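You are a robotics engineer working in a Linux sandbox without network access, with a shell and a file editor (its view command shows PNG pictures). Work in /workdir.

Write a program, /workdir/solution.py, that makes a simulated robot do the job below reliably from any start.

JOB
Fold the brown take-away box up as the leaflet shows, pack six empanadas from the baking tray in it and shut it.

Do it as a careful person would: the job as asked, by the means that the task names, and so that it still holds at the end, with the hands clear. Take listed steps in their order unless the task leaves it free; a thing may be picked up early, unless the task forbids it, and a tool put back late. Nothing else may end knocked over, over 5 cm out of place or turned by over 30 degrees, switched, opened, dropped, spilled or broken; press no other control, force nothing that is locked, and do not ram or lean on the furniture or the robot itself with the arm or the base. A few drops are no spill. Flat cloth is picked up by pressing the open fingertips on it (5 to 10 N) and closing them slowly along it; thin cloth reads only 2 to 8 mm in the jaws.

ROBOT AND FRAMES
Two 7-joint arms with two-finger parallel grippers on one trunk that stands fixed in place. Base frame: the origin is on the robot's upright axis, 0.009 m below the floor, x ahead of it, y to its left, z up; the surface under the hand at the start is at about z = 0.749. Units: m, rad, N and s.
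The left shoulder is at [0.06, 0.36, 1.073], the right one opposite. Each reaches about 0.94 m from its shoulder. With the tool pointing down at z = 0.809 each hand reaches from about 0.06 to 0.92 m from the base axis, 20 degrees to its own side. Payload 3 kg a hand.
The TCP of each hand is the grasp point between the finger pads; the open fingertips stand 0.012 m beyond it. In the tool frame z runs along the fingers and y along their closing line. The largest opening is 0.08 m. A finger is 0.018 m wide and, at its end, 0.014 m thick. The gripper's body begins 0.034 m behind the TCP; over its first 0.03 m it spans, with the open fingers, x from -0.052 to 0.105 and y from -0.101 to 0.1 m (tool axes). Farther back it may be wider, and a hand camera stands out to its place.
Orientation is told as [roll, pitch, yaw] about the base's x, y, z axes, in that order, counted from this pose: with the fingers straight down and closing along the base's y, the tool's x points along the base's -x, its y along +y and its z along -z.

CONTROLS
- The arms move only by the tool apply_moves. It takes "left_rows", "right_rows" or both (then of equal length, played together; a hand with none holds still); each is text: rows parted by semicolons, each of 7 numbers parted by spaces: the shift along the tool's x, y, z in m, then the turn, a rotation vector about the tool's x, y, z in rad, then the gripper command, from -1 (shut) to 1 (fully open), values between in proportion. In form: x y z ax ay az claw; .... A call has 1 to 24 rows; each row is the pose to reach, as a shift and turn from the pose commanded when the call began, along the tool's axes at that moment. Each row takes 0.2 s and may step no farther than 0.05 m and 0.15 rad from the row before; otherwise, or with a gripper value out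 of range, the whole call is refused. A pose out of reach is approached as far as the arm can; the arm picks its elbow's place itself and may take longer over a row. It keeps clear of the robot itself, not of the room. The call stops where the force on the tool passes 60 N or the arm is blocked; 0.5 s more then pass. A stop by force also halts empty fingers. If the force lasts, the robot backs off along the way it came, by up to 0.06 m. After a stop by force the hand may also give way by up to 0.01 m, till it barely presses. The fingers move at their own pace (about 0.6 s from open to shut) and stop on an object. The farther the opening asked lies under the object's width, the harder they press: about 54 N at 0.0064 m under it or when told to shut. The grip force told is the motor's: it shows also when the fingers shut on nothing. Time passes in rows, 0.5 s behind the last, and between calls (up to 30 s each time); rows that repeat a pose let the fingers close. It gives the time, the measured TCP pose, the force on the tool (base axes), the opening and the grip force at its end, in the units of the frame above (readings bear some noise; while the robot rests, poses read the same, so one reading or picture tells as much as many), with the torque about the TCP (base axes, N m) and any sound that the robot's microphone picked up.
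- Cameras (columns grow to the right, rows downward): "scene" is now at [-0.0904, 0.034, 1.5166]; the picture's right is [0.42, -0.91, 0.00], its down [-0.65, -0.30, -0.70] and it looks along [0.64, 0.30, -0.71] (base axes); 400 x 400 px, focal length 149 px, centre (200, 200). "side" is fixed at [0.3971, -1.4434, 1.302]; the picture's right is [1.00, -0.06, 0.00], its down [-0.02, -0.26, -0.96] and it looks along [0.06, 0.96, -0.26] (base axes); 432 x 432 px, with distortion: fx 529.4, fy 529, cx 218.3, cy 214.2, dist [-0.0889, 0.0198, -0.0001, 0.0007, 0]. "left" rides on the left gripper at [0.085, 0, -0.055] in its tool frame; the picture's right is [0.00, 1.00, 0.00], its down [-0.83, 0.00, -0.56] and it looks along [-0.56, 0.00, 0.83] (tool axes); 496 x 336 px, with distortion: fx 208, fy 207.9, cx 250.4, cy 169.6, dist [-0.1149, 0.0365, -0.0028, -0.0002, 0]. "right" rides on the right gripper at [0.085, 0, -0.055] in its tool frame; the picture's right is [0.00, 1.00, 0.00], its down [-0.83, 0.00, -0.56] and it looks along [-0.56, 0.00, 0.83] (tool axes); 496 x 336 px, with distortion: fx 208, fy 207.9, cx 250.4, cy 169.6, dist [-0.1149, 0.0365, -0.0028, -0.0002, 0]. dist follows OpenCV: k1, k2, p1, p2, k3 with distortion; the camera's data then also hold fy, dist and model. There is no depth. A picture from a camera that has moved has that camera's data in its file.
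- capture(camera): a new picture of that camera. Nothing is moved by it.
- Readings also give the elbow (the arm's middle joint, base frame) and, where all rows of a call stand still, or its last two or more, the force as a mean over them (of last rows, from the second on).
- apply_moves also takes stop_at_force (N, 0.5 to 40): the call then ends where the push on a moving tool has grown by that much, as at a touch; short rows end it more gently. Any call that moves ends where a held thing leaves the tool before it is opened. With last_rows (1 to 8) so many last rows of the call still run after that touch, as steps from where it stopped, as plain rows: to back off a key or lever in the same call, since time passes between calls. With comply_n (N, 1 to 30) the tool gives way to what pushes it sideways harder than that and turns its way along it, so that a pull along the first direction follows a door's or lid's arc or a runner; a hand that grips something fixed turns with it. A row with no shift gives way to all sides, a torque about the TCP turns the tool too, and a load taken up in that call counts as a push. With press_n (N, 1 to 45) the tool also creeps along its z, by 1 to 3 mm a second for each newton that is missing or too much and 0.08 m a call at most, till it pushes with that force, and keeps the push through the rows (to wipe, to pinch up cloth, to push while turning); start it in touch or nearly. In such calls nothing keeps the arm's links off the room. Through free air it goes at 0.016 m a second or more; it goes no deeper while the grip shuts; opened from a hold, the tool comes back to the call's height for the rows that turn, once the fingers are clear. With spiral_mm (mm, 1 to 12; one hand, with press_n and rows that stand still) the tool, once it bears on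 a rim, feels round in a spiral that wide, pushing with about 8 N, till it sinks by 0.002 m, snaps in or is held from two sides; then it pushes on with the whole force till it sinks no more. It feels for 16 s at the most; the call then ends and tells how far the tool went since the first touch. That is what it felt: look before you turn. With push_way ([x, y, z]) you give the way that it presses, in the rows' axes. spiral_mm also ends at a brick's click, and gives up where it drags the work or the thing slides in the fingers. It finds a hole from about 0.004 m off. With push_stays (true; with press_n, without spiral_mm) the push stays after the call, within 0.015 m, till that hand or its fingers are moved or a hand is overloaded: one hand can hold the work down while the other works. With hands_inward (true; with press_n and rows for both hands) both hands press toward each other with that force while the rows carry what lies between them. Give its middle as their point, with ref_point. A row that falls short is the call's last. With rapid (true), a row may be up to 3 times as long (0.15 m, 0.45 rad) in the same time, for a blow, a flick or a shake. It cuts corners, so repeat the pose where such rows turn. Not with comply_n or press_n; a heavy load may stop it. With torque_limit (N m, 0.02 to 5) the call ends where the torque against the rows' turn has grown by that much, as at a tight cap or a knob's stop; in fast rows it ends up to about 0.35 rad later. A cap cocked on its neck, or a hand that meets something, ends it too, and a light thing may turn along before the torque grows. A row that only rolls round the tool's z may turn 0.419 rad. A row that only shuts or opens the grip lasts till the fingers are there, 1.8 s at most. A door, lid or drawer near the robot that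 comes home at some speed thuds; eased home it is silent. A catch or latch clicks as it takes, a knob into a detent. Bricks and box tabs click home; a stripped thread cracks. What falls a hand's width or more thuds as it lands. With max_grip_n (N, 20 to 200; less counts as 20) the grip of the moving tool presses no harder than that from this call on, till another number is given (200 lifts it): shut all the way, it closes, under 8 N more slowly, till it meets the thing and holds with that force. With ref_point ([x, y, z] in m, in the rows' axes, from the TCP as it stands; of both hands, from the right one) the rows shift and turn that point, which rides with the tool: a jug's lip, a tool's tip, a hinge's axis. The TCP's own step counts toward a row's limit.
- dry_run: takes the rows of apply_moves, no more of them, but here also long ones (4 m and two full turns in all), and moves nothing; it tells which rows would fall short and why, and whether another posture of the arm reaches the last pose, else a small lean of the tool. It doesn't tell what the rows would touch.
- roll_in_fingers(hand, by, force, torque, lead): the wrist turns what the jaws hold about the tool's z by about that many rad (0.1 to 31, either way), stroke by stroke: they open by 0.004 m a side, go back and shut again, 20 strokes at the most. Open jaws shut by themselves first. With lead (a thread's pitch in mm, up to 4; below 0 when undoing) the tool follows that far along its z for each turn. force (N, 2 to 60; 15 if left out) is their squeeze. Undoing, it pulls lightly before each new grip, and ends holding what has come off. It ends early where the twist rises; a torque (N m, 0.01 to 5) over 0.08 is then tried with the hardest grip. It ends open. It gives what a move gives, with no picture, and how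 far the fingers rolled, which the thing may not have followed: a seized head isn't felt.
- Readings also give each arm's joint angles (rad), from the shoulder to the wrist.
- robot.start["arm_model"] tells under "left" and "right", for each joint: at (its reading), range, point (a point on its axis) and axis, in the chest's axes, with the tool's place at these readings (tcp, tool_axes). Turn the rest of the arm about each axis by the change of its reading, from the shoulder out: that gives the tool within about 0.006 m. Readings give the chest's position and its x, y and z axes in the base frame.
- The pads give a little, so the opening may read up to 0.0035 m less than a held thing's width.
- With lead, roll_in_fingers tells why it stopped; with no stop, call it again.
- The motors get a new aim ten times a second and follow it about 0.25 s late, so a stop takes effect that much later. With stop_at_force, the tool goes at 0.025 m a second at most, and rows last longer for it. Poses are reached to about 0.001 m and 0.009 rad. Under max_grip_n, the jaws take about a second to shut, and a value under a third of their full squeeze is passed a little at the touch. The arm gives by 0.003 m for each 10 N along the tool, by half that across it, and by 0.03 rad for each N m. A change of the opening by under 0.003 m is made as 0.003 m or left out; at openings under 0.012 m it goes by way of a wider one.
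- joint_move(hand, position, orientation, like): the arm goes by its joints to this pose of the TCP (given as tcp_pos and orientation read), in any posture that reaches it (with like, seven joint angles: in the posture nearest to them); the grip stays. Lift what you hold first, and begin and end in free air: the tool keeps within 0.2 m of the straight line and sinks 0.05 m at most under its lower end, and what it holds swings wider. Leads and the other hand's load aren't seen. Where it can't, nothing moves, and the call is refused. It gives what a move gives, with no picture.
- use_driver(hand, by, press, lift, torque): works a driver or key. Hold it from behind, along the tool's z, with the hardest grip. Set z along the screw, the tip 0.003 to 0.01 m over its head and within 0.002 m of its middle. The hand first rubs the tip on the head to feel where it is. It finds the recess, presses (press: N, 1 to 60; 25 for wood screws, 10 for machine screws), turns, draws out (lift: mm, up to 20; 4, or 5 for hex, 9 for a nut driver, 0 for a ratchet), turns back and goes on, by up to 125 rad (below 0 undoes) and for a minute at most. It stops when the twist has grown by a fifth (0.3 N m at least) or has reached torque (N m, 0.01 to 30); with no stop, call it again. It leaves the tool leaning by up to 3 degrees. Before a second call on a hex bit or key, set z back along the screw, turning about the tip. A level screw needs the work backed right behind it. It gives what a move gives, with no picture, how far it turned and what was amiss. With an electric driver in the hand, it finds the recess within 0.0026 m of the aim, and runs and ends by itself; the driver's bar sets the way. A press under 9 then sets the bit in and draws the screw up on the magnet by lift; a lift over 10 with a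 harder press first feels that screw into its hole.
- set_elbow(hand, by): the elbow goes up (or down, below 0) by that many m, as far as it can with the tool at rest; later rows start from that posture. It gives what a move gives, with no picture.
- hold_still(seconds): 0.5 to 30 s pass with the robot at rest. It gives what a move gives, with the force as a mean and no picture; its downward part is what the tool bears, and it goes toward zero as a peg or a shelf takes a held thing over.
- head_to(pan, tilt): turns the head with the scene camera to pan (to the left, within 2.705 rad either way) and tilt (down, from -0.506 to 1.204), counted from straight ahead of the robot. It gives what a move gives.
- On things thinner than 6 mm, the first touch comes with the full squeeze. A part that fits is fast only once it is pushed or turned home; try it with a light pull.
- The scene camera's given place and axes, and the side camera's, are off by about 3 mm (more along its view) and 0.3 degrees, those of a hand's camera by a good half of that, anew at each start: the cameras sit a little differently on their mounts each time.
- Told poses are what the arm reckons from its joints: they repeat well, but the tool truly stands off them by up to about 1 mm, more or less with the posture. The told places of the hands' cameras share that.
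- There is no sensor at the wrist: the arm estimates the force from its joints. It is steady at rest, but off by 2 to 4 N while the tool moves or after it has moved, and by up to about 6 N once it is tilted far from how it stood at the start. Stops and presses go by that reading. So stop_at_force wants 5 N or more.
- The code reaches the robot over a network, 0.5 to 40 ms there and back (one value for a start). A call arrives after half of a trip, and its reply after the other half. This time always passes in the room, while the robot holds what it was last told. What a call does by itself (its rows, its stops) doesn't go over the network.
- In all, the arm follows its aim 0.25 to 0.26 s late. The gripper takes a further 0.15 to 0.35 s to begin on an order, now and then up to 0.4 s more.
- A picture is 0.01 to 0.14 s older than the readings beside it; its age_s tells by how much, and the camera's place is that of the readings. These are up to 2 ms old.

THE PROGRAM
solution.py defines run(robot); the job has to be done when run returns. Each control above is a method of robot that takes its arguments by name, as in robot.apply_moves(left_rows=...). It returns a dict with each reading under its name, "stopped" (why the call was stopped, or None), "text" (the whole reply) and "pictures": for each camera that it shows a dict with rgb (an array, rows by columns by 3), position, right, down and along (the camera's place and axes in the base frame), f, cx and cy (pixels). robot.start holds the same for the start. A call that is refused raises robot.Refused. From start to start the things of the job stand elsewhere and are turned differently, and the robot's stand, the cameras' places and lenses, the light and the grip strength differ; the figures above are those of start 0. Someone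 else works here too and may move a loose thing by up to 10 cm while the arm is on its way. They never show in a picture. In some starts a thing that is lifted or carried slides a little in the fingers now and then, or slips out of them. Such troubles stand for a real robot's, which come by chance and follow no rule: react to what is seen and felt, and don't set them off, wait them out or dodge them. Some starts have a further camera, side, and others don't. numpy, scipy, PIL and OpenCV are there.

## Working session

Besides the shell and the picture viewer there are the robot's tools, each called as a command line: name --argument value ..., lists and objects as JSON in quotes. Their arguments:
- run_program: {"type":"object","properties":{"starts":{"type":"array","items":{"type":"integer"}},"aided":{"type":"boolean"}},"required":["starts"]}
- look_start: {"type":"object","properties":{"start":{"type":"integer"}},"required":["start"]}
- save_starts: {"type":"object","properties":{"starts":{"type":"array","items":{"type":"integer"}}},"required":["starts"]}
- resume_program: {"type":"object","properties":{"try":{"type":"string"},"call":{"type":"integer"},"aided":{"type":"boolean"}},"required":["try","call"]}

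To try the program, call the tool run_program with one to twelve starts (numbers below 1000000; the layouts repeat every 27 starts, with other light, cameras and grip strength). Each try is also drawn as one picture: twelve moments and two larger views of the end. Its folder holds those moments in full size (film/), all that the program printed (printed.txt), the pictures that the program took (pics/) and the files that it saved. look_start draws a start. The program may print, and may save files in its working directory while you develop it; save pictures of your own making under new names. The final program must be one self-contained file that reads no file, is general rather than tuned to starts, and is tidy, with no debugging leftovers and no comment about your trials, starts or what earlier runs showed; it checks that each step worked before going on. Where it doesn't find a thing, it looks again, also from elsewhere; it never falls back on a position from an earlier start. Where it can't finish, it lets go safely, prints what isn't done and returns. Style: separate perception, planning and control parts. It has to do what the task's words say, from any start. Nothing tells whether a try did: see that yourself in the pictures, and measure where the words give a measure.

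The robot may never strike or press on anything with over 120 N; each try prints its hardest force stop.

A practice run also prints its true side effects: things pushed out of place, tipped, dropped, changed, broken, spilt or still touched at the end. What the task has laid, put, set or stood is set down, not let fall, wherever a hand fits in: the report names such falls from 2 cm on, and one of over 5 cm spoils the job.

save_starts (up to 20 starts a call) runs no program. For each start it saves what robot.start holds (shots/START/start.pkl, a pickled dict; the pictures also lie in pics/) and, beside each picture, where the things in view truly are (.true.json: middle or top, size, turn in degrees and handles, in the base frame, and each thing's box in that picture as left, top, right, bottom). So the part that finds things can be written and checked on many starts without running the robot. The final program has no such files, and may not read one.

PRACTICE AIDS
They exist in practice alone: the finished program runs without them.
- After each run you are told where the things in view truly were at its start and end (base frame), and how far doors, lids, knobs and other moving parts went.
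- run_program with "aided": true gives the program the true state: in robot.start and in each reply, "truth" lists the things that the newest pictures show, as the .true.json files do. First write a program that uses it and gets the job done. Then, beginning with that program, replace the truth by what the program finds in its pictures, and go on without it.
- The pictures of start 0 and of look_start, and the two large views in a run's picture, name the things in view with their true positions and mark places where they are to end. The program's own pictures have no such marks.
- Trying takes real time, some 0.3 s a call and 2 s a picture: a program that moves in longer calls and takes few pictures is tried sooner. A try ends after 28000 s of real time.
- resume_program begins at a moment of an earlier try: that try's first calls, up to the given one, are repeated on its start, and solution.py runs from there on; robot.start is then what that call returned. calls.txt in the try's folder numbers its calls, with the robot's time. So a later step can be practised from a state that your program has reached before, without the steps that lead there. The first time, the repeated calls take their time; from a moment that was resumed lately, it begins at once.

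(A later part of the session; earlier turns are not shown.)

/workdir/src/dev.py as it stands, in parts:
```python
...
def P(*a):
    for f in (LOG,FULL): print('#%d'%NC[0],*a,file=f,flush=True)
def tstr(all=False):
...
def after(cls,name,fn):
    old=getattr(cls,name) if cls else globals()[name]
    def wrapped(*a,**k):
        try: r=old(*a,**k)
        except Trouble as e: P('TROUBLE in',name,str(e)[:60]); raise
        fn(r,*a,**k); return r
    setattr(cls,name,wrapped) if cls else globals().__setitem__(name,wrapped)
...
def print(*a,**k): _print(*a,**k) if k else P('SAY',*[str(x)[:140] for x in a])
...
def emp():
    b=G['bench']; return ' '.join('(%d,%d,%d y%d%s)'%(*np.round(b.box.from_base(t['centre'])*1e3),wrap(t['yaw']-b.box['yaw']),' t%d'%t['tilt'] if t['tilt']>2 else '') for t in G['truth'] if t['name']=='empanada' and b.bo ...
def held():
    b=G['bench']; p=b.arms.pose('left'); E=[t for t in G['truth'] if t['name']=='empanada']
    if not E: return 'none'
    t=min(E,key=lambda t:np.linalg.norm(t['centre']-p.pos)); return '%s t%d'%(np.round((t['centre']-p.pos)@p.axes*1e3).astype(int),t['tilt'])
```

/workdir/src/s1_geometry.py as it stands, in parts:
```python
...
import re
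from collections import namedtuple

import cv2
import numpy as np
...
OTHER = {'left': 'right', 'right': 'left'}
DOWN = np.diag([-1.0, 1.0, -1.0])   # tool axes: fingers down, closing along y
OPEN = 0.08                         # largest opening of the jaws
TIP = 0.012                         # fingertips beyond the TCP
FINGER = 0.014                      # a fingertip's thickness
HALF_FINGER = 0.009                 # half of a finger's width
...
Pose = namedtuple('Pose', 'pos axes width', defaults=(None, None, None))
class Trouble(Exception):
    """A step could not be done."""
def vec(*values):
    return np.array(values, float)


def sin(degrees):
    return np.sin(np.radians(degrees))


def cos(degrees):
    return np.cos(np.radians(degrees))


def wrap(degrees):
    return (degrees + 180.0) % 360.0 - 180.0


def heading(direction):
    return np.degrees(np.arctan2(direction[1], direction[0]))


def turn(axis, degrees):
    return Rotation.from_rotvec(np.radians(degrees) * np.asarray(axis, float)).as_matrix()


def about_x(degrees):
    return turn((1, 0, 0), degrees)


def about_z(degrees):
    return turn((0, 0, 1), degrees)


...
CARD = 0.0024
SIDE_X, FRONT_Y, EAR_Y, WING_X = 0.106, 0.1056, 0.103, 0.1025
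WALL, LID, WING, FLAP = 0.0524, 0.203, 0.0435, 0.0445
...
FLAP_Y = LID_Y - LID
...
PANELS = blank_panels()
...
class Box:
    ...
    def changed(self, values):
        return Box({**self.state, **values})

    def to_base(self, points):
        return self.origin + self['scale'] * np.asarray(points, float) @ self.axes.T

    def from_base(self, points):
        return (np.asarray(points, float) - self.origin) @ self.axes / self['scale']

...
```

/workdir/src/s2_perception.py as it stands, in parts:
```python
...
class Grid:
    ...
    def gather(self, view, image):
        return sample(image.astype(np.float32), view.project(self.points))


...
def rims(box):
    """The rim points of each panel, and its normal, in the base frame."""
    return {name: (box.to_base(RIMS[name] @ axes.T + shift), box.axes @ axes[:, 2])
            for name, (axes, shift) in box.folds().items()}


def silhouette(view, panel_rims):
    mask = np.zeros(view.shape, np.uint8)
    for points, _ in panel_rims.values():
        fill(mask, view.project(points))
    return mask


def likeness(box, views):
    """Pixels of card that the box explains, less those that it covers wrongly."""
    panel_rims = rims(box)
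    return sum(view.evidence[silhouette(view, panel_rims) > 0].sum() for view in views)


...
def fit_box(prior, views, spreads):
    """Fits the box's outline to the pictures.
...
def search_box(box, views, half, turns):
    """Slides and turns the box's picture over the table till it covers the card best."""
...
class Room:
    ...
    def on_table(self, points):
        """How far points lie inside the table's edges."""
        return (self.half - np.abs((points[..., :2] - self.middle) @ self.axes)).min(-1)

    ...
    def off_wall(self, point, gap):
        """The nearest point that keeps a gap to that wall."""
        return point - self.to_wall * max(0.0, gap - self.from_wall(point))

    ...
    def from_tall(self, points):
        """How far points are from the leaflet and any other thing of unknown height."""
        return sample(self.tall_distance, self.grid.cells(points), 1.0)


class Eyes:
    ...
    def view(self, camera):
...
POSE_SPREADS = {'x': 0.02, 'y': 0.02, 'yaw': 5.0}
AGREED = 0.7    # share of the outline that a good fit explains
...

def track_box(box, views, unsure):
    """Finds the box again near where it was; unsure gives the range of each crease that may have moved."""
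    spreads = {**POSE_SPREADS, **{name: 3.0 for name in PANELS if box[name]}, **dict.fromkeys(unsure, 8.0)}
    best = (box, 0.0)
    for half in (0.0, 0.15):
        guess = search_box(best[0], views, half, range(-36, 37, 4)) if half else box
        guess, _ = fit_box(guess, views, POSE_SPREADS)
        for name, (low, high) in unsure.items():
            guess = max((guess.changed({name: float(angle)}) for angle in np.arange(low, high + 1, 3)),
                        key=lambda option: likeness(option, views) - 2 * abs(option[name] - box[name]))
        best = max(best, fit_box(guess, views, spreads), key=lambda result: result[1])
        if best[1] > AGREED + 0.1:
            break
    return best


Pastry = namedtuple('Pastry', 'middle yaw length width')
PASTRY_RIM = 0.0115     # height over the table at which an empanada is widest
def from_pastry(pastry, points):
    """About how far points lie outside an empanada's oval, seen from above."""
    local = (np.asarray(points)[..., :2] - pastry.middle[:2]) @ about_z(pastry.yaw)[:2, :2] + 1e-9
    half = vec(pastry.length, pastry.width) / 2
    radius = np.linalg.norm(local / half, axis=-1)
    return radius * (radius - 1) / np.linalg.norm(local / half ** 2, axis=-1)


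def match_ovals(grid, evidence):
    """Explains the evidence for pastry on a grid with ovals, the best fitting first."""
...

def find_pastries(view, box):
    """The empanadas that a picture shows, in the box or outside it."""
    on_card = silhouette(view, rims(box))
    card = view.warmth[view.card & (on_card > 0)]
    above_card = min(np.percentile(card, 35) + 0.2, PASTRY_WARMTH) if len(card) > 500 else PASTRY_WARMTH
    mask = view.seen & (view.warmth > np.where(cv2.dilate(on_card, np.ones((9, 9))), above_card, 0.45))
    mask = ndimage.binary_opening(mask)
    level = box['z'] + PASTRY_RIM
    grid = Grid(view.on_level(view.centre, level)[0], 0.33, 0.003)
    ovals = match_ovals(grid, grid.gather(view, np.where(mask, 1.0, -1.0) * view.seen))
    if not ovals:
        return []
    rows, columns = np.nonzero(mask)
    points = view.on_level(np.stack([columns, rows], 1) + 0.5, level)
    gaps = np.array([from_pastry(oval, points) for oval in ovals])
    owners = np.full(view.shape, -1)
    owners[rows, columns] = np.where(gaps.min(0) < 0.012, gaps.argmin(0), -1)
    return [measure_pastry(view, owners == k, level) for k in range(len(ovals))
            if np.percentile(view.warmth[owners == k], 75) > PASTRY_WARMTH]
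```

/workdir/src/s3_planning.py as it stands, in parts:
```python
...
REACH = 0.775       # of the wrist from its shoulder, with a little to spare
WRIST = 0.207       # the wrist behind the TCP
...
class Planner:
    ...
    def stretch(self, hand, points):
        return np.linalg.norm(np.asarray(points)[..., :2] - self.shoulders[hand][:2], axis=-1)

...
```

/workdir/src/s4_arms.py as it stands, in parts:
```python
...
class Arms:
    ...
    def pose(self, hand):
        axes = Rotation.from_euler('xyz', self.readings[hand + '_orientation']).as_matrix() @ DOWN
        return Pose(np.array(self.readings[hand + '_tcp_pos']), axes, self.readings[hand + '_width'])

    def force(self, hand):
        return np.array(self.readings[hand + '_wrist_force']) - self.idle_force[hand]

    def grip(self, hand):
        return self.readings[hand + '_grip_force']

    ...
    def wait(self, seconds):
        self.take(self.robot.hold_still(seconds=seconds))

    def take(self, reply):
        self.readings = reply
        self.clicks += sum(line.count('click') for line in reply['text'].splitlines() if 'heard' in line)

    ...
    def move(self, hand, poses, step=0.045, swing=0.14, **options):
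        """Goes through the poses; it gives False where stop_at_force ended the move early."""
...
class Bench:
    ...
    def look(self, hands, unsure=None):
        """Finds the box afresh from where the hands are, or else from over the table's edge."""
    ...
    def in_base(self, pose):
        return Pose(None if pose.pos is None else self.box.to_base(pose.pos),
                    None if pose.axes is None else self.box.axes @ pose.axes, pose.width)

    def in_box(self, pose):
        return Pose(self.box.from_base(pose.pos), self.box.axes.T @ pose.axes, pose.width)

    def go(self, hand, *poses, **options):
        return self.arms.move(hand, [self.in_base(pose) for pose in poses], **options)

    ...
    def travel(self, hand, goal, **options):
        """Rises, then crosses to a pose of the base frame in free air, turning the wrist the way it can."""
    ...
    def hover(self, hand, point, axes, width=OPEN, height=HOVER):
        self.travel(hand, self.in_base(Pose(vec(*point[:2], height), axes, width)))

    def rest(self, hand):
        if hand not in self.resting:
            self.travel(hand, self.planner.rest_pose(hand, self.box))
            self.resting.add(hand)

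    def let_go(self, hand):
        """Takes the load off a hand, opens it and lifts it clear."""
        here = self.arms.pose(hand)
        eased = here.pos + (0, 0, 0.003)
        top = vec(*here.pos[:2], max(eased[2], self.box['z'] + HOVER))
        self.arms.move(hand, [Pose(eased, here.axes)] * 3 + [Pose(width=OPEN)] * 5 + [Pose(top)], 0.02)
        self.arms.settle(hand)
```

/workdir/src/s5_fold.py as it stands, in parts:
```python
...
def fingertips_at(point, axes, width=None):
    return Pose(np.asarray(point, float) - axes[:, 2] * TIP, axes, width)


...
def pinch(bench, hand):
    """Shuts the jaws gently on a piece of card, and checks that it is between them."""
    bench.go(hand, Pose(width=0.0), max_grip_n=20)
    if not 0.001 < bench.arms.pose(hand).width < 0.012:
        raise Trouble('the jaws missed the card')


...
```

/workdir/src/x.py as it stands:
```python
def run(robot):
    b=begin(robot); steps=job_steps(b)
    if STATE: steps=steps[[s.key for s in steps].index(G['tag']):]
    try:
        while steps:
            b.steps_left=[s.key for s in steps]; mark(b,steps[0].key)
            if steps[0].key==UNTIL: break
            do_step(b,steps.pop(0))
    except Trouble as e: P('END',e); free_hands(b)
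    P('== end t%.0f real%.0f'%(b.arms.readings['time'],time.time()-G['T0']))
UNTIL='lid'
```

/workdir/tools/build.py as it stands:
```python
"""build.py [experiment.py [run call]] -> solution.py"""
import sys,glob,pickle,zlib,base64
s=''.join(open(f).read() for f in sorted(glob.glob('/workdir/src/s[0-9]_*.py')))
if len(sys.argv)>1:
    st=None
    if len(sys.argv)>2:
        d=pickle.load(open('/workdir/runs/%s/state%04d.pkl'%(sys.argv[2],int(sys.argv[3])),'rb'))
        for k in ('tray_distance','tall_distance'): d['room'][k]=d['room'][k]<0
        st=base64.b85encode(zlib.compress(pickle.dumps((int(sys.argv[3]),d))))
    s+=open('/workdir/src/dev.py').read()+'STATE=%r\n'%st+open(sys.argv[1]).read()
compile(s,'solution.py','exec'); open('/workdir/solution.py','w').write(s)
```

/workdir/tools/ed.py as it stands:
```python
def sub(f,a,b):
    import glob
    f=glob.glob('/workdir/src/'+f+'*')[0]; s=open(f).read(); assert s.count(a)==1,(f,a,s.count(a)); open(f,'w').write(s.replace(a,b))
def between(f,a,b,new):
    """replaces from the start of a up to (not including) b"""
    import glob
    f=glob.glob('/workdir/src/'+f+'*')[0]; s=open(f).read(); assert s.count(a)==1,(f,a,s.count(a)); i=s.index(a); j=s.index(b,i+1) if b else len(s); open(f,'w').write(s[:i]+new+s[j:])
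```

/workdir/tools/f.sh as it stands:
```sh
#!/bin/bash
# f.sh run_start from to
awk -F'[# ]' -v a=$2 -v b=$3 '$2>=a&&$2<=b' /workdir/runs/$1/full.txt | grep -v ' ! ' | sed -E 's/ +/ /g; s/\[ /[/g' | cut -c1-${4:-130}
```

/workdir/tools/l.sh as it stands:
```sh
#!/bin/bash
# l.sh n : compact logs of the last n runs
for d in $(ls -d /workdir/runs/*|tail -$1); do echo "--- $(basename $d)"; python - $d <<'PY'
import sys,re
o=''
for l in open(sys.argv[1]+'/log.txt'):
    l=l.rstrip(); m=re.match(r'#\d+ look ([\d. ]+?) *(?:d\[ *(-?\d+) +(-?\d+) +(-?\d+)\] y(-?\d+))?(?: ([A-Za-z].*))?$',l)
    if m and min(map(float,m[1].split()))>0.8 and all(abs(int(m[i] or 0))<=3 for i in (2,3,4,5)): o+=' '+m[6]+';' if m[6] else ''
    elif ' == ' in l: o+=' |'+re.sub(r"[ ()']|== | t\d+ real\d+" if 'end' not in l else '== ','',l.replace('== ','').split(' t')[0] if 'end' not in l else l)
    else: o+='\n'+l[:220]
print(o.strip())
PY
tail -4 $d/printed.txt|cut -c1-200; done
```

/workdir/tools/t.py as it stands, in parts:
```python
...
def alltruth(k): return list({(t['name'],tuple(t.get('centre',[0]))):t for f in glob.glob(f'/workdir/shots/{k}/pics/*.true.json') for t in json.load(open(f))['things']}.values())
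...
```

View /workdir/v/c.png

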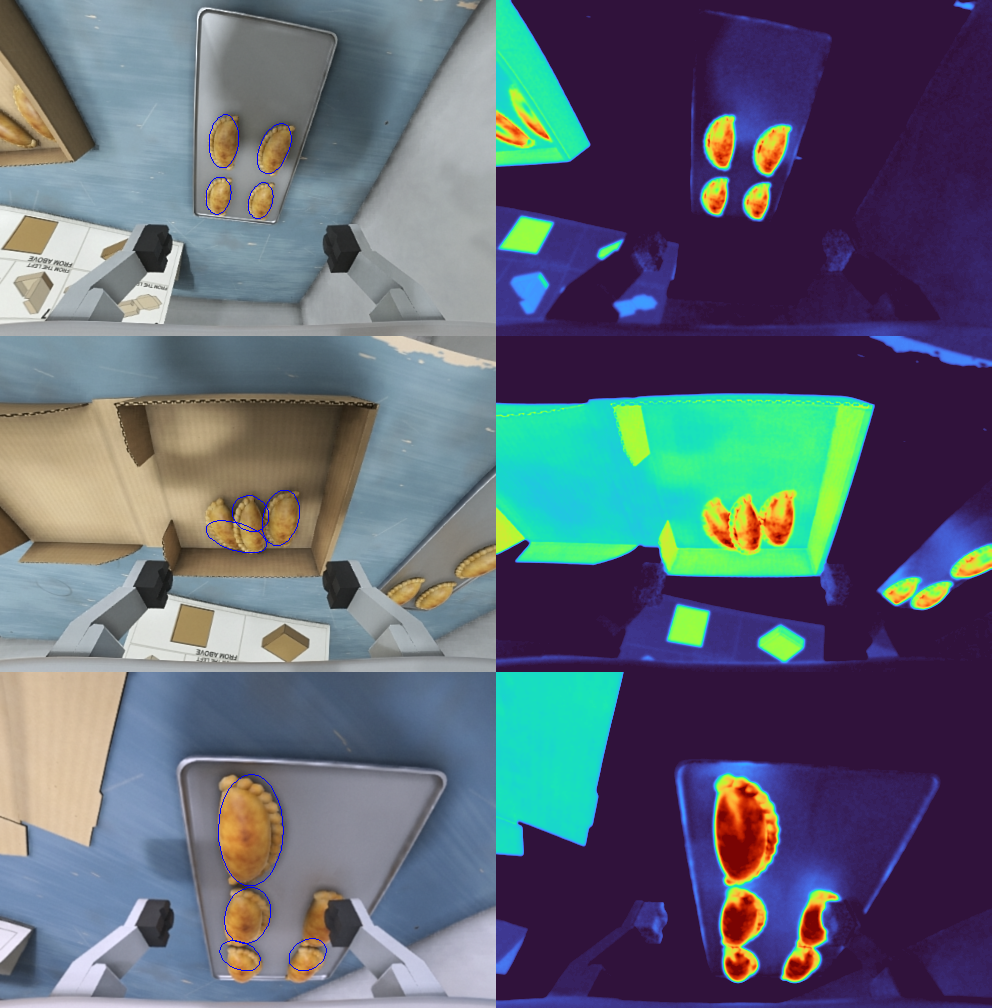

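```bash
cd /workdir && cat > /tmp/e.py <<'E'
exec(open('/workdir/tools/ed.py').read())
between('s2',"def find_pastries(","    level = box['z'] + PASTRY_RIM",'''def pastry_pixels(view, box):
    """Pastry is warmer than the card behind it, and upright card is warmer than flat card."""
    panel_rims = rims(box)
    upright = {name: rim for name, rim in panel_rims.items() if abs(rim[1][2]) < 0.7}
    on_card, on_wall = (cv2.dilate(silhouette(view, part), np.ones((7, 7))) > 0 for part in (panel_rims, upright))
    flat = view.warmth[view.card & on_card & ~on_wall]
    card = np.percentile(flat, 30) if len(flat) > 2000 else 0.45
    least = np.select([on_wall, on_card], [card + 0.38, card + 0.22], 0.45)
    return ndimage.binary_opening(view.seen & (view.warmth > least))


def find_pastries(view, box):
    """The empanadas that a picture shows, in the box or outside it."""
    mask = pastry_pixels(view, box)
''')
sub('s2',"""    ovals = match_ovals(grid, grid.gather(view, np.where(mask, 1.0, -1.0) * view.seen))
""","""    steep = np.linalg.norm(grid.points - view.position, axis=2) < 2.3 * (view.position[2] - level)
    ovals = match_ovals(grid, grid.gather(view, np.where(mask, 1.0, -1.0) * view.seen) * steep)
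""")
E
python /tmp/e.py; python tools/pt.py 058_start6 062_start19 062_start7 062_start10 062_start4;  python - <<'E'
exec(open('/workdir/tools/t.py').read())
print([t for t in alltruth(6) if 'box' not in t['name'] and t['name'] not in('empanada','baking tray')])
E
```

```text
58_start6/view0627.pkl [('miss', array([0.05, 0.04, 0.01]))]
58_start6/view0657.pkl [('miss', array([0.05, 0.04, 0.01]))]
58_start6/view0689.pkl [('miss', array([0.05, 0.04, 0.01]))]
58_start6/view0712.pkl [('miss', array([0.05, 0.04, 0.01]))]
58_start6/view0714.pkl [('false', array([0.22, 0.3 , 0.01])), ('miss', array([0.2 , 0.3 , 0.01]))]
58_start6/view0759.pkl [('miss', array([0.05, 0.04, 0.01]))]
58_start6/view0786.pkl [('false', array([ 0.03, -0.01,  0.01])), ('miss', array([0.05, 0.01, 0.02]))]
058_start6 18 0.33s
   near 7 mean [ 0.6  1.2 -0.6  0.   0.4 94. ] max [2.8 2.6 1.4 1.2 4.1]
   far 26 mean [ 2.1  1.  -1.  -1.9 -0.4 94. ] max [ 3.8  2.2 10.6  8.4 14.2]
   in 18 mean [ 2.9 -1.  -1.2 -0.3 -2.1 94. ] max [14.2  8.6 45.2 10.6  9.1]
062_start19 3 0.47s
   near 1 mean [ 0.8 -0.8 -1.   2.3  0.8 93. ] max [0.8 0.8 1.  2.3 0.8]
   far 11 mean [-1.  -3.7  0.4  1.1  4.  93. ] max [ 3.7  7.7  6.7  9.7 11. ]
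62_start7/view0006.pkl [('false', array([-0.23, -0.11,  0.01])), ('false', array([-0.2 ,  0.32,  0.01]))]
062_start7 18 0.30s
   near 9 mean [ 1.4 -0.3 -1.6  3.5  0.8 96. ] max [4.6 1.2 2.  6.4 1.7]
   far 32 mean [-1.5 -0.9 -1.8  0.1  2.  96. ] max [14.9  4.2  3.   4.6 13.6]
062_start10 12 0.41s
   near 6 mean [ 1.1  0.3 -0.3  0.6  0.7 84. ] max [1.6 0.6 1.5 1.2 3.7]
   far 27 mean [ 0.8  1.5  0.2 -4.8 -0.1 84. ] max [12.1 13.4 10.2 16.2  7.8]
   in 5 mean [ -0.7  -5.7 -14.   -9.6   3.5  84. ] max [ 8.2  8.6 26.8 24.4  4.4]
62_start4/view0009.pkl [('false', array([-0.22, -0.08,  0.01]))]
062_start4 13 0.35s
   near 7 mean [ 1.4  0.8  0.3  0.2 -0.3 89. ] max [1.9 1.2 1.5 0.6 2.3]
   far 27 mean [ 1.9  1.3  0.4 -0.6  0.9 89. ] max [3.1 2.8 4.2 3.5 8.8]
   in 5 mean [ 1.9 -2.1 -3.5 -1.3  6.5 89. ] max [3.1 2.5 5.  2.3 7.9]
[]
```

```bash
cd /workdir && cat >> src/s3_planning.py <<'E'


PORTION = 6
BACK_ROW, MIDDLE_ROW, FRONT_ROW = -0.048, -0.005, 0.042     # where empanadas are set down, y of the box's frame
PLAY = 0.0073       # by which the jaws stand wider than an empanada that they are lowered round


def finger_room(pastries, middle, yaw, width):
    """How far the fingertips at this opening stay from the empanadas."""
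    spots = [(x, side * (width / 2 + y), 0) for side in (-1, 1)
             for x in (-HALF_FINGER, 0, HALF_FINGER) for y in (0, FINGER)]
    return min((from_pastry(pastry, middle + spots @ about_z(yaw).T).min() for pastry in pastries), default=1.0)


def way_in(pastry, seen):
    """The least shift along an empanada at which the fingers go down clear of its neighbours."""
    others = [other for other in seen if other is not pastry]
    shifts = [about_z(pastry.yaw) @ vec(side * shift, 0, 0) for shift in np.arange(0, 0.055, 0.01) for side in (-1, 1)]
    return max(shifts, key=lambda shift: min(0.002, finger_room(
        others, pastry.middle + shift, pastry.yaw, pastry.width + PLAY)))


def next_slot(packed, length):
    """Where the next empanada goes, given those in the box: two columns of three, the middle one last."""
    for sx in (1, -1):
        rows = [pastry.middle[1] for pastry in packed if pastry.middle[0] * sx > 0]
        if len(rows) < PORTION / 2:
            break
    y = max((BACK_ROW, FRONT_ROW, MIDDLE_ROW), key=lambda slot: min((abs(slot - row) for row in rows), default=0))
    return vec(sx * min(length / 2 + 0.002, 0.094 - length / 2), y, 0)
E
cat > src/s6_pack.py <<'E'


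# ======================================================================
# Control: packing
# ======================================================================

GRIP_HEIGHT = 0.0025    # of the fingertips over an empanada's underside
LOWEST_IN_BOX = 0.0105  # of the fingertips, with the hand's body just over the walls
OVER_TRAY, OVER_WALL = 0.039, 0.067     # of the fingertips that carry an empanada


class Packer:
    """Lays the empanadas in the box, one by one, without denting them."""

    def __init__(self, bench):
        self.bench, self.arms, self.planner = bench, bench.arms, bench.planner
        self.hand = bench.planner.hand_at[1]
        self.length, self.width = 0.092, 0.046

    def seen_inside(self):
        """Looks into the box; it gives the empanadas there, in the box's frame."""
        bench = self.bench
        bench.hover(self.hand, (-0.005, 0), DOWN, height=0.19)
        bench.look([self.hand])
        seen = [Pastry(bench.box.from_base(pastry.middle), pastry.yaw - bench.box['yaw'], self.length, self.width)
                for pastry in find_pastries(bench.eyes.view(self.hand), bench.box)]
        return [pastry for pastry in seen if np.abs(pastry.middle).max() < SIDE_X]

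    def seen_outside(self):
        box, room = self.bench.box, self.planner.room
        return [pastry for pastry in find_pastries(self.bench.eyes.view(self.hand), box)
                if np.abs(box.from_base(pastry.middle)).max() > SIDE_X + 0.01
                and min(room.on_table(pastry.middle), room.from_tall(pastry.middle[None])[0]) > 0]

    def find_next(self):
        """Looks over the tray, then all round it, for the empanada that is easiest to take."""
        planner, hand, room = self.planner, self.hand, self.planner.room
        shoulder = planner.shoulders[hand]
        for aside, back, height in ((0, 0.08, 0.24), (0, 0.1, 0.36), (-15, 0.0, 0.3), (-35, 0.1, 0.36)):
            axes = about_z(heading(room.tray - shoulder) + aside * (1 if hand == 'left' else -1))
            spot = shoulder + axes[:, 0] * np.clip(planner.stretch(hand, room.tray) - back, 0.38, 0.66)
            spot = vec(*room.off_wall(spot, 0.17)[:2], self.bench.box['z'] + height)
            self.bench.travel(hand, Pose(spot, axes @ DOWN, OPEN))
            seen = self.seen_outside()
            if seen:
                return min(seen, key=lambda pastry: planner.stretch(hand, pastry.middle)
                           + 20 * np.linalg.norm(way_in(pastry, seen)))
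        return None

    def grasp_axes(self, pastry, facing):
        """Tool axes astride an empanada, leaning as little as the arm's reach asks for."""
        yaw = facing + wrap(2 * (pastry.yaw - facing)) / 2
        for lean in range(0, 27, 2):
            axes = about_z(yaw) @ turn((0, 1, 0), -lean) @ DOWN
            if self.planner.stretch(self.hand, pastry.middle - (WRIST + TIP) * axes[:, 2]) < REACH:
                break
        return axes

    def pick(self, pastry):
        """Looks closely at an empanada and grips it just firmly enough; tells whether it is held."""
        bench, arms, hand = self.bench, self.arms, self.hand

        def at(point, height, width=None):
            return fingertips_at((*point[:2], bench.box['z'] + height), axes, width)

        facing = heading(pastry.middle - self.planner.shoulders[hand] + 0.1 * self.planner.room.to_wall)
        for _ in range(4):
            aimed, axes = pastry.middle, self.grasp_axes(pastry, facing)
            facing = heading(-axes[:, 0])
            bench.travel(hand, at(aimed, 0.075, OPEN), max_grip_n=200)
            seen = self.seen_outside()
            pastry = min(seen, key=lambda option: np.linalg.norm(option.middle - aimed), default=None)
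            if pastry is None or np.linalg.norm(pastry.middle - aimed) < 0.01:
                break
        if pastry is None or not (0.07 < pastry.length < 0.115 and 0.033 < pastry.width < 0.06):
            return False
        self.width = (pastry.width + pastry.length / 2) / 2
        self.length = 2 * self.width
        axes, entry = self.grasp_axes(pastry, facing), pastry.middle + way_in(pastry, seen)
        arms.move(hand, [at(entry, 0.075, self.width + PLAY)] * 3 + [at(entry, 0.032)])
        arms.move(hand, [at(entry, -0.004)], 0.002, stop_at_force=6)
        floor = (arms.pose(hand).pos + axes[:, 2] * TIP)[2] - bench.box['z']
        if floor > 0.008 + HALF_FINGER * abs(axes[2, 0]):
            return False
        arms.move(hand, [at(entry, floor + GRIP_HEIGHT), at(pastry.middle, floor + GRIP_HEIGHT)], 0.004)
        return self.close_gently()

    def jog(self, change):
        self.arms.move(self.hand, [Pose(width=self.arms.pose(self.hand).width + change)] * 4)

    def close_gently(self):
        """Feels for the empanada a millimetre at a time.

        The jaws' least step is 3 mm, and they squeeze hard once the opening asked lies under
        the thing's width. So each touch is made by asking for 2.1 mm, which they round up.
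        """
        self.jog(-0.005)
        for _ in range(8):
            self.jog(-0.0021)
            if self.arms.grip(self.hand) > 1.7:
                return True
            self.jog(0.005)
            self.jog(-0.003)
        return False

    def place(self, slot):
        """Carries the empanada low, lifts it over the wall and sets it down; tells whether it got there."""
        bench, arms, hand = self.bench, self.arms, self.hand
        here = bench.in_box(arms.aim[hand]).pos
        gate = vec(slot[0], FRONT_Y + 0.07, 0)
        low = OVER_TRAY if here[1] > gate[1] else OVER_WALL

        def at(point, height):
            return fingertips_at((*point[:2], height), DOWN)

        bench.go(hand, Pose(vec(*here[:2], low + TIP)), step=0.01)
        bench.go(hand, at(gate, low), at(gate, OVER_WALL), at(slot, OVER_WALL), step=0.02, swing=0.1)
        if arms.grip(hand) < 0.7:
            return False
        box, agreement = track_box(bench.box, [bench.eyes.view(hand)], {})
        if agreement > AGREED - 0.15 and np.linalg.norm(box.to_base(slot) - bench.box.to_base(slot)) > 0.007:
            bench.box = box
        bench.go(hand, at(slot, OVER_WALL), at(slot, 0.03), step=0.01)
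        bench.go(hand, at(slot, LOWEST_IN_BOX), step=0.002, stop_at_force=6)
        self.jog(0.005)
        bench.go(hand, at(slot, 0.08), step=0.015)
        return True

    def spread(self, slot, packed):
        """Pushes the empanadas next to a slot aside with the backs of the fingers."""
        bench, hand = self.bench, self.hand

        def at(y, z, width):
            return fingertips_at((slot[0], y, z), DOWN, width)

        gap = max(slot[1] + np.arange(-0.02, 0.021, 0.002), key=lambda y: finger_room(packed, vec(slot[0], y, 0), 0, 0))
        bench.go(hand, at(gap, 0.06, 0), *[Pose()] * 4, at(gap, 0.03, 0))
        if bench.go(hand, at(gap, LOWEST_IN_BOX, 0), step=0.002, stop_at_force=6):
            path = np.linspace((gap, 0), (slot[1], self.width + 0.009), 9)[2:]
            bench.go(hand, *[at(y, LOWEST_IN_BOX, width) for y, width in path for _ in range(2)], *[Pose()] * 4)
            bench.go(hand, *[Pose(width=self.width - 0.01)] * 4)
        bench.go(hand, at(slot[1], 0.08, None), step=0.015)

    def pack(self):
        bench = self.bench
        bench.rest(OTHER[self.hand])
        count = 0
        for _ in range(3 * PORTION):
            packed = self.seen_inside()
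            count = max(count, len(packed))
            slot = next_slot(packed, self.length)
            if len(packed) < PORTION and min(finger_room(packed, slot, 0, width) for width in (0, self.width)) < 0.002:
                self.spread(slot, packed)
                self.seen_inside()
            pastry = self.find_next() if min(count, len(packed)) < PORTION else None
            if pastry is None:
                break
            if self.pick(pastry) and self.place(next_slot(packed, self.length)):
                count += 1
            else:
                bench.let_go(self.hand, self.width + PLAY)
        if count < PORTION:
            raise Trouble('only %d empanadas are in the box' % count)
E
cat > /tmp/e.py <<'E'
exec(open('/workdir/tools/ed.py').read())
sub('s4','def let_go(self, hand):','def let_go(self, hand, width=OPEN):')
sub('s4','[Pose(width=OPEN)] * 5','[Pose(width=width)] * 5')
E
python /tmp/e.py
cat >> src/dev.py <<'E'
after(Packer,'seen_inside',lambda r,s:P('in',' '.join('(%d,%d y%d)'%(*np.round(p.middle[:2]*1e3),wrap(2*p.yaw)/2) for p in r),'T:',emp()))
after(Packer,'pick',lambda r,s,p:P('pick',r,'r%.2f W%.1f w%.1f g%.1f z%.1f'%(s.planner.stretch(s.hand,p.middle),s.width*1e3,s.arms.pose(s.hand).width*1e3,s.arms.grip(s.hand),(s.arms.pose(s.hand).pos[2]-TIP-s.bench.box['z'])*1e3)))
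after(Packer,'place',lambda r,s,p:r or P('place FAILED'))
E
python tools/build.py src/x.py 051_start6 597
```

```text
(no output)
```

resume_program --try "051_start6" --call 597 --aided true

```text
start 6: the program ran to its end; ended at 1148 s after 170 calls; force stops 0; side effects: none; picture: runs/063_start6/film.png
truly, at the start (base frame, m): brown take-away box middle [0.631, -0.024, 0.733], turned -178.0 degrees; empanada middle [0.632, 0.304, 0.747], turned 165.0 degrees; brown take-away box inside top [0.631, -0.026, 0.734], turned -178.0 degrees; empanada middle [0.649, 0.382, 0.747], turned 172.0 degrees; empanada middle [0.866, 0.335, 0.747], turned 171.0 degrees; empanada middle [0.758, 0.358, 0.747], turned 163.0 degrees; empanada middle [0.741, 0.281, 0.747], turned 170.0 degrees; empanada middle [0.85, 0.258, 0.747], turned 166.0 degrees; brown take-away box right side middle [0.498, -0.03, 0.733], turned to 0.0 degrees (shut 90.0, open 0.0); brown take-away box front wall middle [0.625, 0.108, 0.733], turned to -0.0 degrees (shut 90.0, open 0.0); brown take-away box right front ear middle [0.493, 0.102, 0.733], turned to -0.0 degrees (shut 90.0, open 0.0); brown take-away box wall top middle [0.624, 0.137, 0.733], turned to -0.0 degrees (shut 90.0, open 0.0); brown take-away box inner wall middle [0.623, 0.165, 0.733], turned to -0.0 degrees (shut 90.0, open 0.0); brown take-away box back wall middle [0.636, -0.156, 0.733], turned to -0.0 degrees (shut 90.0, open 0.0); brown take-away box right back ear middle [0.504, -0.161, 0.733], turned to 0.0 degrees (shut 90.0, open 0.0); brown take-away box left side middle [0.763, -0.019, 0.733], turned to 0.0 degrees (shut 90.0, open 0.0)
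truly, at the end (base frame, m): brown take-away box middle [0.629, -0.045, 0.733], turned -179.0 degrees; empanada middle [0.681, -0.112, 0.746], turned -171.0 degrees; brown take-away box inside top [0.629, -0.046, 0.734], turned -179.0 degrees; empanada middle [0.675, 0.017, 0.746], turned 180.0 degrees; empanada middle [0.676, -0.047, 0.746], turned -179.0 degrees; empanada middle [0.586, -0.113, 0.746], turned -178.0 degrees; empanada middle [0.582, 0.017, 0.746], turned -177.0 degrees; empanada middle [0.585, -0.049, 0.75], turned -177.0 degrees; brown take-away box wall top middle [0.627, 0.058, 0.786], turned to 82.4 degrees (shut 90.0, open 0.0); brown take-away box inner wall middle [0.627, 0.055, 0.76], turned to 96.8 degrees (shut 90.0, open 0.0); brown take-away box right side middle [0.522, -0.047, 0.759], turned to 88.9 degrees (shut 90.0, open 0.0); brown take-away box front wall middle [0.627, 0.061, 0.759], turned to 89.5 degrees (shut 90.0, open 0.0); brown take-away box left side middle [0.736, -0.042, 0.759], turned to 88.9 degrees (shut 90.0, open 0.0); brown take-away box right front ear middle [0.549, 0.056, 0.759], turned to 89.6 degrees (shut 90.0, open 0.0); brown take-away box right back ear middle [0.553, -0.15, 0.759], turned to 87.8 degrees (shut 90.0, open 0.0); brown take-away box left back ear middle [0.709, -0.146, 0.759], turned to 88.9 degrees (shut 90.0, open 0.0)
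truly, parts that move: brown take-away box right side turns from 90 (shut) to 0 (open) degrees: 0 at the start, 0 to 88.9 on the way, 88.9 at the end; brown take-away box front wall turns from 90 (shut) to 0 (open) degrees: -0 at the start, -0 to 89.5 on the way, 89.5 at the end; brown take-away box right front ear turns from 90 (shut) to 0 (open) degrees: -0 at the start, -0 to 89.6 on the way, 89.6 at the end; brown take-away box wall top turns from 90 (shut) to 0 (open) degrees: -0 at the start, -0 to 82.4 on the way, 82.4 at the end; brown take-away box inner wall turns from 90 (shut) to 0 (open) degrees: -0 at the start, -0 to 96.8 on the way, 96.8 at the end; brown take-away box back wall turns from 90 (shut) to 0 (open) degrees: -0 at the start, -0 to -0 on the way, 0 at the end; brown take-away box right back ear turns from 90 (shut) to 0 (open) degrees: 0 at the start, 0 to 87.8 on the way, 87.8 at the end; brown take-away box left side turns from 90 (shut) to 0 (open) degrees: 0 at the start, 0 to 88.9 on the way, 88.9 at the end
```

```bash
cd /workdir && tools/l.sh 1
```

```text
--- 063_start6
|#597pack
#598 ! rest 904 stops so far: 3, the hardest at 63 N E++ 90(0);
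#606 in  T:
#618 pick True r0.57 W46.8 w45.5 g2.0 z5.2
#628 in (45,-47 y-2) T: (51,-48,13 y-179)
#640 pick True r0.59 W46.7 w45.3 g2.7 z5.4
#650 in (42,43 y-1) (44,-47 y-2) T: (50,-48,13 y-179) (46,43,13 y-178)
#658 in (46,-70 y5) (43,58 y-3) T: (52,-70,13 y-171) (48,59,13 y179)
#676 pick True r0.68 W47.7 w45.6 g2.1 z4.6
#686 in (43,-3 y-1) (43,59 y-2) (46,-68 y4) T: (52,-68,13 y-171) (47,61,13 y179) (46,-3,13 y-179)
#698 pick True r0.70 W45.7 w45.1 g2.9 z5.3
#710 in (46,-70 y4) (42,-5 y-1) (43,58 y-2) (-47,-47 y-1) T: (51,-70,13 y-171) (47,59,13 y179) (46,-5,13 y-179) (-45,-49,13 y-178)
#726 pick True r0.79 W46.5 w45.5 g2.2 z10.1
#736 in (42,-5 y-1) (46,-70 y4) (-48,-47 y-1) (-46,44 y0) (42,58 y-2) T: (52,-70,13 y-171) (48,59,13 y179) (47,-5,13 y-179) (-45,-48,13 y-178) (-45,43,13 y-178)
#744 in (42,-4 y-1) (47,-70 y4) (-45,-68 y0) (-46,61 y1) (44,58 y-2) T: (51,-70,13 y-171) (47,59,13 y179) (46,-5,13 y-179) (-44,-70,13 y-178) (-46,61,13 y-177)
#756 pick True r0.80 W45.5 w45.0 g2.8 z5.9
#767 in (47,-69 y4) (-45,-68 y0) (-47,60 y1) (43,58 y-3) (44,-5 y0) (-45,-3 y1) T: (51,-70,13 y-171) (47,59,13 y179) (47,-5,13 y-179) (-44,-69,13 y-178) (-46,61,13 y-177) (-44,-5,17 y-177 t8) |#767lid |#767 end t1148 real223
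```

```bash
cd /workdir && cat > src/s7_lid.py <<'E'


# ======================================================================
# Control: the lid
# ======================================================================

LOOSE_LID = {'back': (0, 92), 'lid': (0, 96)}


def on_lid(back, lid, x, along, inward):
    """A point so far along the lid from its crease and so far off its inner face."""
    crease = vec(x, -FRONT_Y - WALL * cos(back), CARD / 2 + WALL * sin(back))
    return crease + about_x(-back - lid) @ vec(0, -along, inward)


class Lid:
    """One hand swings the lid over; the other keeps the box in place and tucks the flap in."""

    def __init__(self, bench):
        self.bench, self.arms = bench, bench.arms
        self.hand, self.helper = bench.planner.hand_at[-1], bench.planner.hand_at[1]

    def lift_by_wing(self):
        """Creases the back wall by swinging the lid up, so that its end stays off the table."""
        bench, hand = self.bench, self.hand
        x = min(-WING_X, WING_X, key=lambda side: bench.planner.stretch(hand, bench.box.to_base((side, FLAP_Y, 0))))

        def at(back, width, inward=0.032):
            return Pose(on_lid(back, 0, x, 0.155, inward), about_x(18 - back) @ about_z(90) @ DOWN, width)

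        bench.travel(hand, bench.in_base(at(0, 0.04, 0.13)))
        bench.go(hand, at(0, 0.04), step=0.02)
        pinch(bench, hand)
        bench.go(hand, *[at(back, 0) for back in range(5, 66, 5)], step=0.01)
        self.arms.wait(6)
        bench.go(hand, *[at(back, 0) for back in range(55, 14, -10)], step=0.015)
        free = at(15, 0.04)
        bench.go(hand, free)
        bench.go(hand, Pose(free.pos - free.axes[:, 2] * 0.06), step=0.02)

    def behind_lid(self, swung, gap=0.0):
        """The pose with the fingers against the lid when it has swung so far: first under its end, then on it."""
        back = min(swung, 90)
        depth = np.interp(swung, (10, 40, 120), (0.014, 0.022, 0.03))
        pitch = np.interp(swung, (8, 22, 70, 110, 180), (33, 50, 45, 45, 5))
        axes = about_x(pitch) @ about_z(90) @ DOWN
        if pitch + swung < 90:
            return Pose(on_lid(back, swung - back, 0, LID + CARD / 2 + gap, -CARD / 2)
                        - axes @ vec(-HALF_FINGER, 0, TIP - depth), axes, 0.06)
        depth += np.interp(swung, (135, 163), (0, 0.012))
        return Pose(on_lid(back, swung - back, 0, LID - depth, -CARD / 2 - gap)
                    - axes @ vec(HALF_FINGER * np.sign(pitch + swung - 180), 0, TIP), axes, 0.06)

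    @staticmethod
    def before_box(y, z, lean, width):
        """The helper's pose with the edge of its fingertips at y, z and the hand leaning away from the box."""
        axes = about_x(-lean) @ about_z(-90) @ DOWN
        return Pose(vec(0, y, z) - axes @ vec(-HALF_FINGER, 0, TIP), axes, width)

    def look_from_behind(self):
        self.bench.hover(self.hand, (-0.03, -0.27), DOWN, height=0.27)
        self.bench.look([self.hand], LOOSE_LID)

    def swing_over(self):
        bench, hand, helper = self.bench, self.hand, self.helper
        bench.travel(helper, bench.in_base(self.before_box(FRONT_Y + 0.03, 0.12, 25, OPEN)))
        bench.go(helper, self.before_box(FRONT_Y + 0.02, 0.04, 25, OPEN),
                 self.before_box(FRONT_Y + 0.002, 0.04, 25, OPEN), step=0.015)
        under = self.behind_lid(8, 0.015)
        bench.hover(hand, (0, -0.42), about_z(90) @ DOWN, 0.06, 0.2)
        bench.go(hand, under._replace(pos=under.pos + (0, -0.02, 0.06)), under, step=0.02)
        for a in (40,90,120,150):
            bench.go(hand, *[self.behind_lid(swung) for swung in range(10, 151, 5) if a-{40:40,90:50,120:30,150:30}[a]<swung<=a], step=0.01); peek()
        bench.box = bench.box.changed({'back': 89.0, 'lid': 60.0})

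    def tuck_in(self):
        bench, hand, helper = self.bench, self.hand, self.helper
        bench.go(helper, self.before_box(0.16, 0.1, 45, OPEN))
        bench.go(hand, self.behind_lid(156), self.behind_lid(163), step=0.005); peek()
        bench.go(helper, self.before_box(0.12, 0.084, 45, 0.05))
        bench.go(helper, self.before_box(0.092, 0.084, 45, 0.05), step=0.003); peek()
        for a in (167,171):
            bench.go(hand, self.behind_lid(a), step=0.003); peek()
        bench.go(helper, self.before_box(0.16, 0.11, 45, OPEN), step=0.02)
        for a in (175,179,181):
            bench.go(hand, self.behind_lid(a), step=0.003); peek()
        self.arms.wait(10)
        bench.go(hand, self.behind_lid(181, 0.05), step=0.005); peek()
        self.arms.wait(20); peek()

    def shut(self):
        self.bench.rest(self.helper)
        self.look_from_behind()
        self.lift_by_wing(); peek()
        self.bench.box = self.bench.box.changed({'back': 12.0})
        self.look_from_behind()
        self.swing_over()
        self.tuck_in()
E
cat > /tmp/e.py <<'E'
exec(open('/workdir/tools/ed.py').read())
between('s2',"def track_box(","Pastry = namedtuple",'''def search_creases(box, views, unsure):
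    """Tries the angles of the creases that may have moved; it gives the box that covers the card best."""
    def score(option):
        return likeness(option, views) - 2 * sum(abs(option[name] - box[name]) for name in unsure)

    angles = [np.arange(low, high + 1, 5.0 * len(unsure) - 2) for low, high in unsure.values()]
    return max((box.changed(dict(zip(unsure, option))) for option in product(*angles)), key=score)


def track_box(box, views, unsure):
    """Finds the box again near where it was; unsure gives the range of each crease that may have moved."""
    spreads = {**POSE_SPREADS, **{name: 3.0 for name in PANELS if box[name]}, **dict.fromkeys(unsure, 8.0)}
    best = (box, 0.0)
    for half in (0.0, 0.15):
        guess = search_box(best[0], views, half, range(-36, 37, 4)) if half else search_creases(box, views, unsure)
        guess, _ = fit_box(guess, views, POSE_SPREADS)
        best = max(best, fit_box(search_creases(guess, views, unsure), views, spreads), key=lambda result: result[1])
        if best[1] > AGREED + 0.1:
            break
    return best


''')
sub('s1','from collections import namedtuple\n','from collections import namedtuple\nfrom itertools import product\n')
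E
python /tmp/e.py
cat >> src/dev.py <<'E'
def peek():
    b=G['bench']; o=[]
    for c in ('scene','left'):
        b.robot.capture(camera=c); o.append(tstr())
    P('peek',*o,'FR',np.round(b.arms.force('right')@b.box.axes),'FL',np.round(b.arms.force('left')@b.box.axes))
E
sed -i "s/^UNTIL=.*/UNTIL=None/" src/x.py; python tools/build.py src/x.py 063_start6 767
```

```text
(no output)
```

resume_program --try "063_start6" --call 767 --aided true

```text
start 6: the program ran to its end; ended at 1271 s after 73 calls; force stops 0; side effects: order box lid is still touched; picture: runs/064_start6/film.png
truly, at the start (base frame, m): brown take-away box middle [0.631, -0.024, 0.733], turned -178.0 degrees; empanada middle [0.632, 0.304, 0.747], turned 165.0 degrees; brown take-away box inside top [0.631, -0.026, 0.734], turned -178.0 degrees; empanada middle [0.649, 0.382, 0.747], turned 172.0 degrees; empanada middle [0.866, 0.335, 0.747], turned 171.0 degrees; empanada middle [0.758, 0.358, 0.747], turned 163.0 degrees; empanada middle [0.741, 0.281, 0.747], turned 170.0 degrees; empanada middle [0.85, 0.258, 0.747], turned 166.0 degrees; brown take-away box right side middle [0.498, -0.03, 0.733], turned to 0.0 degrees (shut 90.0, open 0.0); brown take-away box front wall middle [0.625, 0.108, 0.733], turned to -0.0 degrees (shut 90.0, open 0.0); brown take-away box right front ear middle [0.493, 0.102, 0.733], turned to -0.0 degrees (shut 90.0, open 0.0); brown take-away box wall top middle [0.624, 0.137, 0.733], turned to -0.0 degrees (shut 90.0, open 0.0); brown take-away box inner wall middle [0.623, 0.165, 0.733], turned to -0.0 degrees (shut 90.0, open 0.0); brown take-away box back wall middle [0.636, -0.156, 0.733], turned to -0.0 degrees (shut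 90.0, open 0.0); brown take-away box right back ear middle [0.504, -0.161, 0.733], turned to 0.0 degrees (shut 90.0, open 0.0); brown take-away box left side middle [0.763, -0.019, 0.733], turned to 0.0 degrees (shut 90.0, open 0.0)
truly, at the end (base frame, m): brown take-away box middle [0.627, -0.042, 0.733], turned -178.0 degrees; empanada middle [0.679, -0.109, 0.746], turned -171.0 degrees; brown take-away box inside top [0.627, -0.043, 0.734], turned -178.0 degrees; empanada middle [0.672, 0.02, 0.746], turned -179.0 degrees; empanada middle [0.675, -0.044, 0.746], turned -178.0 degrees; empanada middle [0.584, -0.111, 0.746], turned -177.0 degrees; empanada middle [0.58, 0.019, 0.746], turned -176.0 degrees; empanada middle [0.582, -0.047, 0.75], turned -178.0 degrees; brown take-away box lid flap middle [0.624, 0.049, 0.815], turned to 96.5 degrees (shut 90.0, open 0.0); brown take-away box wall top middle [0.624, 0.061, 0.786], turned to 82.3 degrees (shut 90.0, open 0.0); brown take-away box lid middle [0.627, -0.052, 0.811], turned to 78.7 degrees (shut 90.0, open 0.0); brown take-away box inner wall middle [0.624, 0.058, 0.76], turned to 96.8 degrees (shut 90.0, open 0.0); brown take-away box front wall middle [0.623, 0.064, 0.759], turned to 89.5 degrees (shut 90.0, open 0.0); brown take-away box left lid wing middle [0.728, -0.04, 0.792], turned to 93.3 degrees (shut 90.0, open 0.0); brown take-away box right lid wing middle [0.524, -0.046, 0.792], turned to 89.8 degrees (shut 90.0, open 0.0); brown take-away box left side middle [0.733, -0.038, 0.759], turned to 89.3 degrees (shut 90.0, open 0.0)
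truly, parts that move: brown take-away box right side turns from 90 (shut) to 0 (open) degrees: 0 at the start, 0 to 88.9 on the way, 88.9 at the end; brown take-away box front wall turns from 90 (shut) to 0 (open) degrees: -0 at the start, -0 to 89.5 on the way, 89.5 at the end; brown take-away box right front ear turns from 90 (shut) to 0 (open) degrees: -0 at the start, -0 to 89.6 on the way, 89.6 at the end; brown take-away box wall top turns from 90 (shut) to 0 (open) degrees: -0 at the start, -0 to 82.4 on the way, 82.3 at the end; brown take-away box inner wall turns from 90 (shut) to 0 (open) degrees: -0 at the start, -0 to 96.8 on the way, 96.8 at the end; brown take-away box back wall turns from 90 (shut) to 0 (open) degrees: -0 at the start, -0 to 52.7 on the way, 15.2 at the end; brown take-away box right back ear turns from 90 (shut) to 0 (open) degrees: 0 at the start, 0 to 87.8 on the way, 87.8 at the end; brown take-away box left side turns from 90 (shut) to 0 (open) degrees: 0 at the start, 0 to 89.3 on the way, 89.3 at the end
```

```bash
cd /workdir && cat $(ls -d runs/*|tail -1)/log.txt
```

```text
#767 == lid t1148 real186
#768 ! rest 911 stops so far: 3, the hardest at 63 N
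#773 look 1.00 d[ 1 -2 -1] y-0 inn 92(0) bac -1(0) lid 1(0) S+ 91(0) E++ 86(0)
#784 peek   FR [1. 1. 0.] FL [ 0.  1. -0.]
#789 look 1.00 d[ 1 -2 -1] y0 bac 13(15) lid 1(-2)
#799 peek   FR [-1. -3.  1.] FL [-1.  1.  1.]
#803 peek   FR [-0. -2. -1.] FL [ 1. -0.  1.]
#806 peek   FR [-1. -2.  0.] FL [ 1. -0.  2.]
#809 peek   FR [-1. -1.  0.] FL [-1. -1.  1.]
#813 peek   FR [-0. -1.  0.] FL [1. 0. 0.]
#817 peek   FR [-0. -2.  1.] FL [1. 0. 0.]
#820 peek   FR [ 0. -3.  0.] FL [1. 1. 0.]
#823 peek   FR [-0. -0. -0.] FL [0. 0. 1.]
#827 peek   FR [-0. -1.  1.] FL [-1. -2.  0.]
#830 peek   FR [ 0. -2.  0.] FL [-1. -2.  0.]
#833 peek   FR [-0. -2.  2.] FL [-1. -2.  0.]
#837 peek   FR [ 1. -1. -0.] FL [-1. -1. -2.]
#840 peek   FR [ 1. -1.  0.] FL [-0. -1. -2.]
#840 == end t1271 real367
```

```bash
cd /workdir && tools/f.sh 064_start6 774 840 | grep -v peek
```

```text
#774 lift_by_w:1418 r[-102 -312 132] t0.3 F[0 -1 0] w40.0/40.0 g0 
#775 lift_by_w:1419 r[-102 -314 32] t-0.1 F[1 1 0] w40.0/40.0 g0 
#776 pinch:945 r[-103 -313 33] t-0.1 F[1 1 0] w2.4/0.0 g20 d[1 -1 -1] y-0 W-=90
#777 lift_by_w:1421 r[-103 -181 196] t-0.5 F[2 1 0] w2.4/0.0 g20 d[2 5 2] y-0 t2 W-=89 lid=11 bac=48
#778 lift_by_w:1421 r[-104 -164 202] t-0.4 F[2 0 0] w2.4/0.0 g20 bac=52
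#779 lift_by_w:1422 r[-104 -164 202] t-0.4 F[2 0 0] w2.4/0.0 g21 
#780 lift_by_w:1423 r[-103 -298 86] t-0.1 F[1 1 1] w2.4/0.0 g20 d[-1 -1 -1] y1 W-=90 lid=-0 bac=15
#781 lift_by_w:1425 r[-102 -297 85] t-0.1 F[1 1 0] w40.4/40.0 g0 lid=-2
#782 lift_by_w:1426 r[-103 -301 146] t-0.1 F[1 1 0] w40.4/40.0 g0 
#785 look_from:1448 r[-30 -270 270] t-0.1 F[1 1 0] w80.0/80.0 g0 
#789 look 1.00 d[1 -2 -1] y0 bac 13(15) lid 1(-2)
#790 swing_ove:1453 l[0 150 127] t-0.1 F[0 -1 -1] w80.0/80.0 g0 inn=97 S+=89
#791 swing_ove:1454 l[0 121 47] t0.4 F[1 2 0] w80.0/80.0 g0 
#792 swing_ove:1457 r[0 -420 200] t0.2 F[-1 1 1] w60.0/60.0 g0 
#796 swing_ove:1458 r[1 -382 31] t-0.1 F[0 -1 0] w60.0/60.0 g0 
#797 swing_ove:1460 r[1 -302 152] t-0.2 F[-1 -3 1] w60.0/60.0 g0 d[1 1 -1] y-1 lid=4
#800 swing_ove:1460 r[1 -162 228] t-0.3 F[-1 -2 0] w60.0/60.0 g0 lid=9
#801 swing_ove:1460 r[1 -122 231] t-0.3 F[0 -2 -1] w60.0/60.0 g0 
#804 swing_ove:1460 r[1 -35 206] t-0.1 F[-1 -2 0] w60.0/60.0 g0 lid=29
#807 swing_ove:1460 r[2 25 144] t-0.1 F[-1 -1 0] w60.0/60.0 g0 d[1 1 -1] y0 lid=59
#810 tuck_in:1465 l[-1 174 102] t0.3 F[0 -1 0] w80.0/80.0 g0 
#811 tuck_in:1466 r[2 36 110] t0.0 F[0 -1 0] w60.0/60.0 g0 lid=72
#814 tuck_in:1467 l[0 134 86] t0.4 F[0 0 1] w50.0/50.0 g0 
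#815 tuck_in:1468 l[0 107 86] t0.4 F[1 0 0] w50.0/50.0 g0 fla=103
#818 tuck_in:1470 r[2 39 99] t0.0 F[0 -3 0] w60.0/60.0 g0 fla=106 lid=78
#821 tuck_in:1470 r[3 59 92] t0.0 F[0 0 0] w60.0/60.0 g0 d[1 0 -1] y0 fla=97 lid=84
#824 tuck_in:1471 l[0 175 112] t0.4 F[-1 -2 0] w80.0/80.0 g0 fla=97
#825 tuck_in:1473 r[2 61 80] t0.0 F[0 -1 1] w60.0/60.0 g0 lid=86
#828 tuck_in:1473 r[2 63 69] t0.0 F[0 -2 0] w60.0/60.0 g0 lid=89
#831 tuck_in:1473 r[2 62 63] t0.0 F[0 -2 2] w60.0/60.0 g0 lid=92
#834 tuck_in:1474 r[2 63 63] t0.0 F[0 -2 1] w60.0/0.0 g0 
#835 tuck_in:1475 r[2 63 113] t-0.1 F[1 -1 0] w60.0/60.0 g0 lid=79
#838 tuck_in:1476 r[2 64 113] t-0.1 F[1 -1 0] w60.0/0.0 g0 
#840 == end t1271 real367
```

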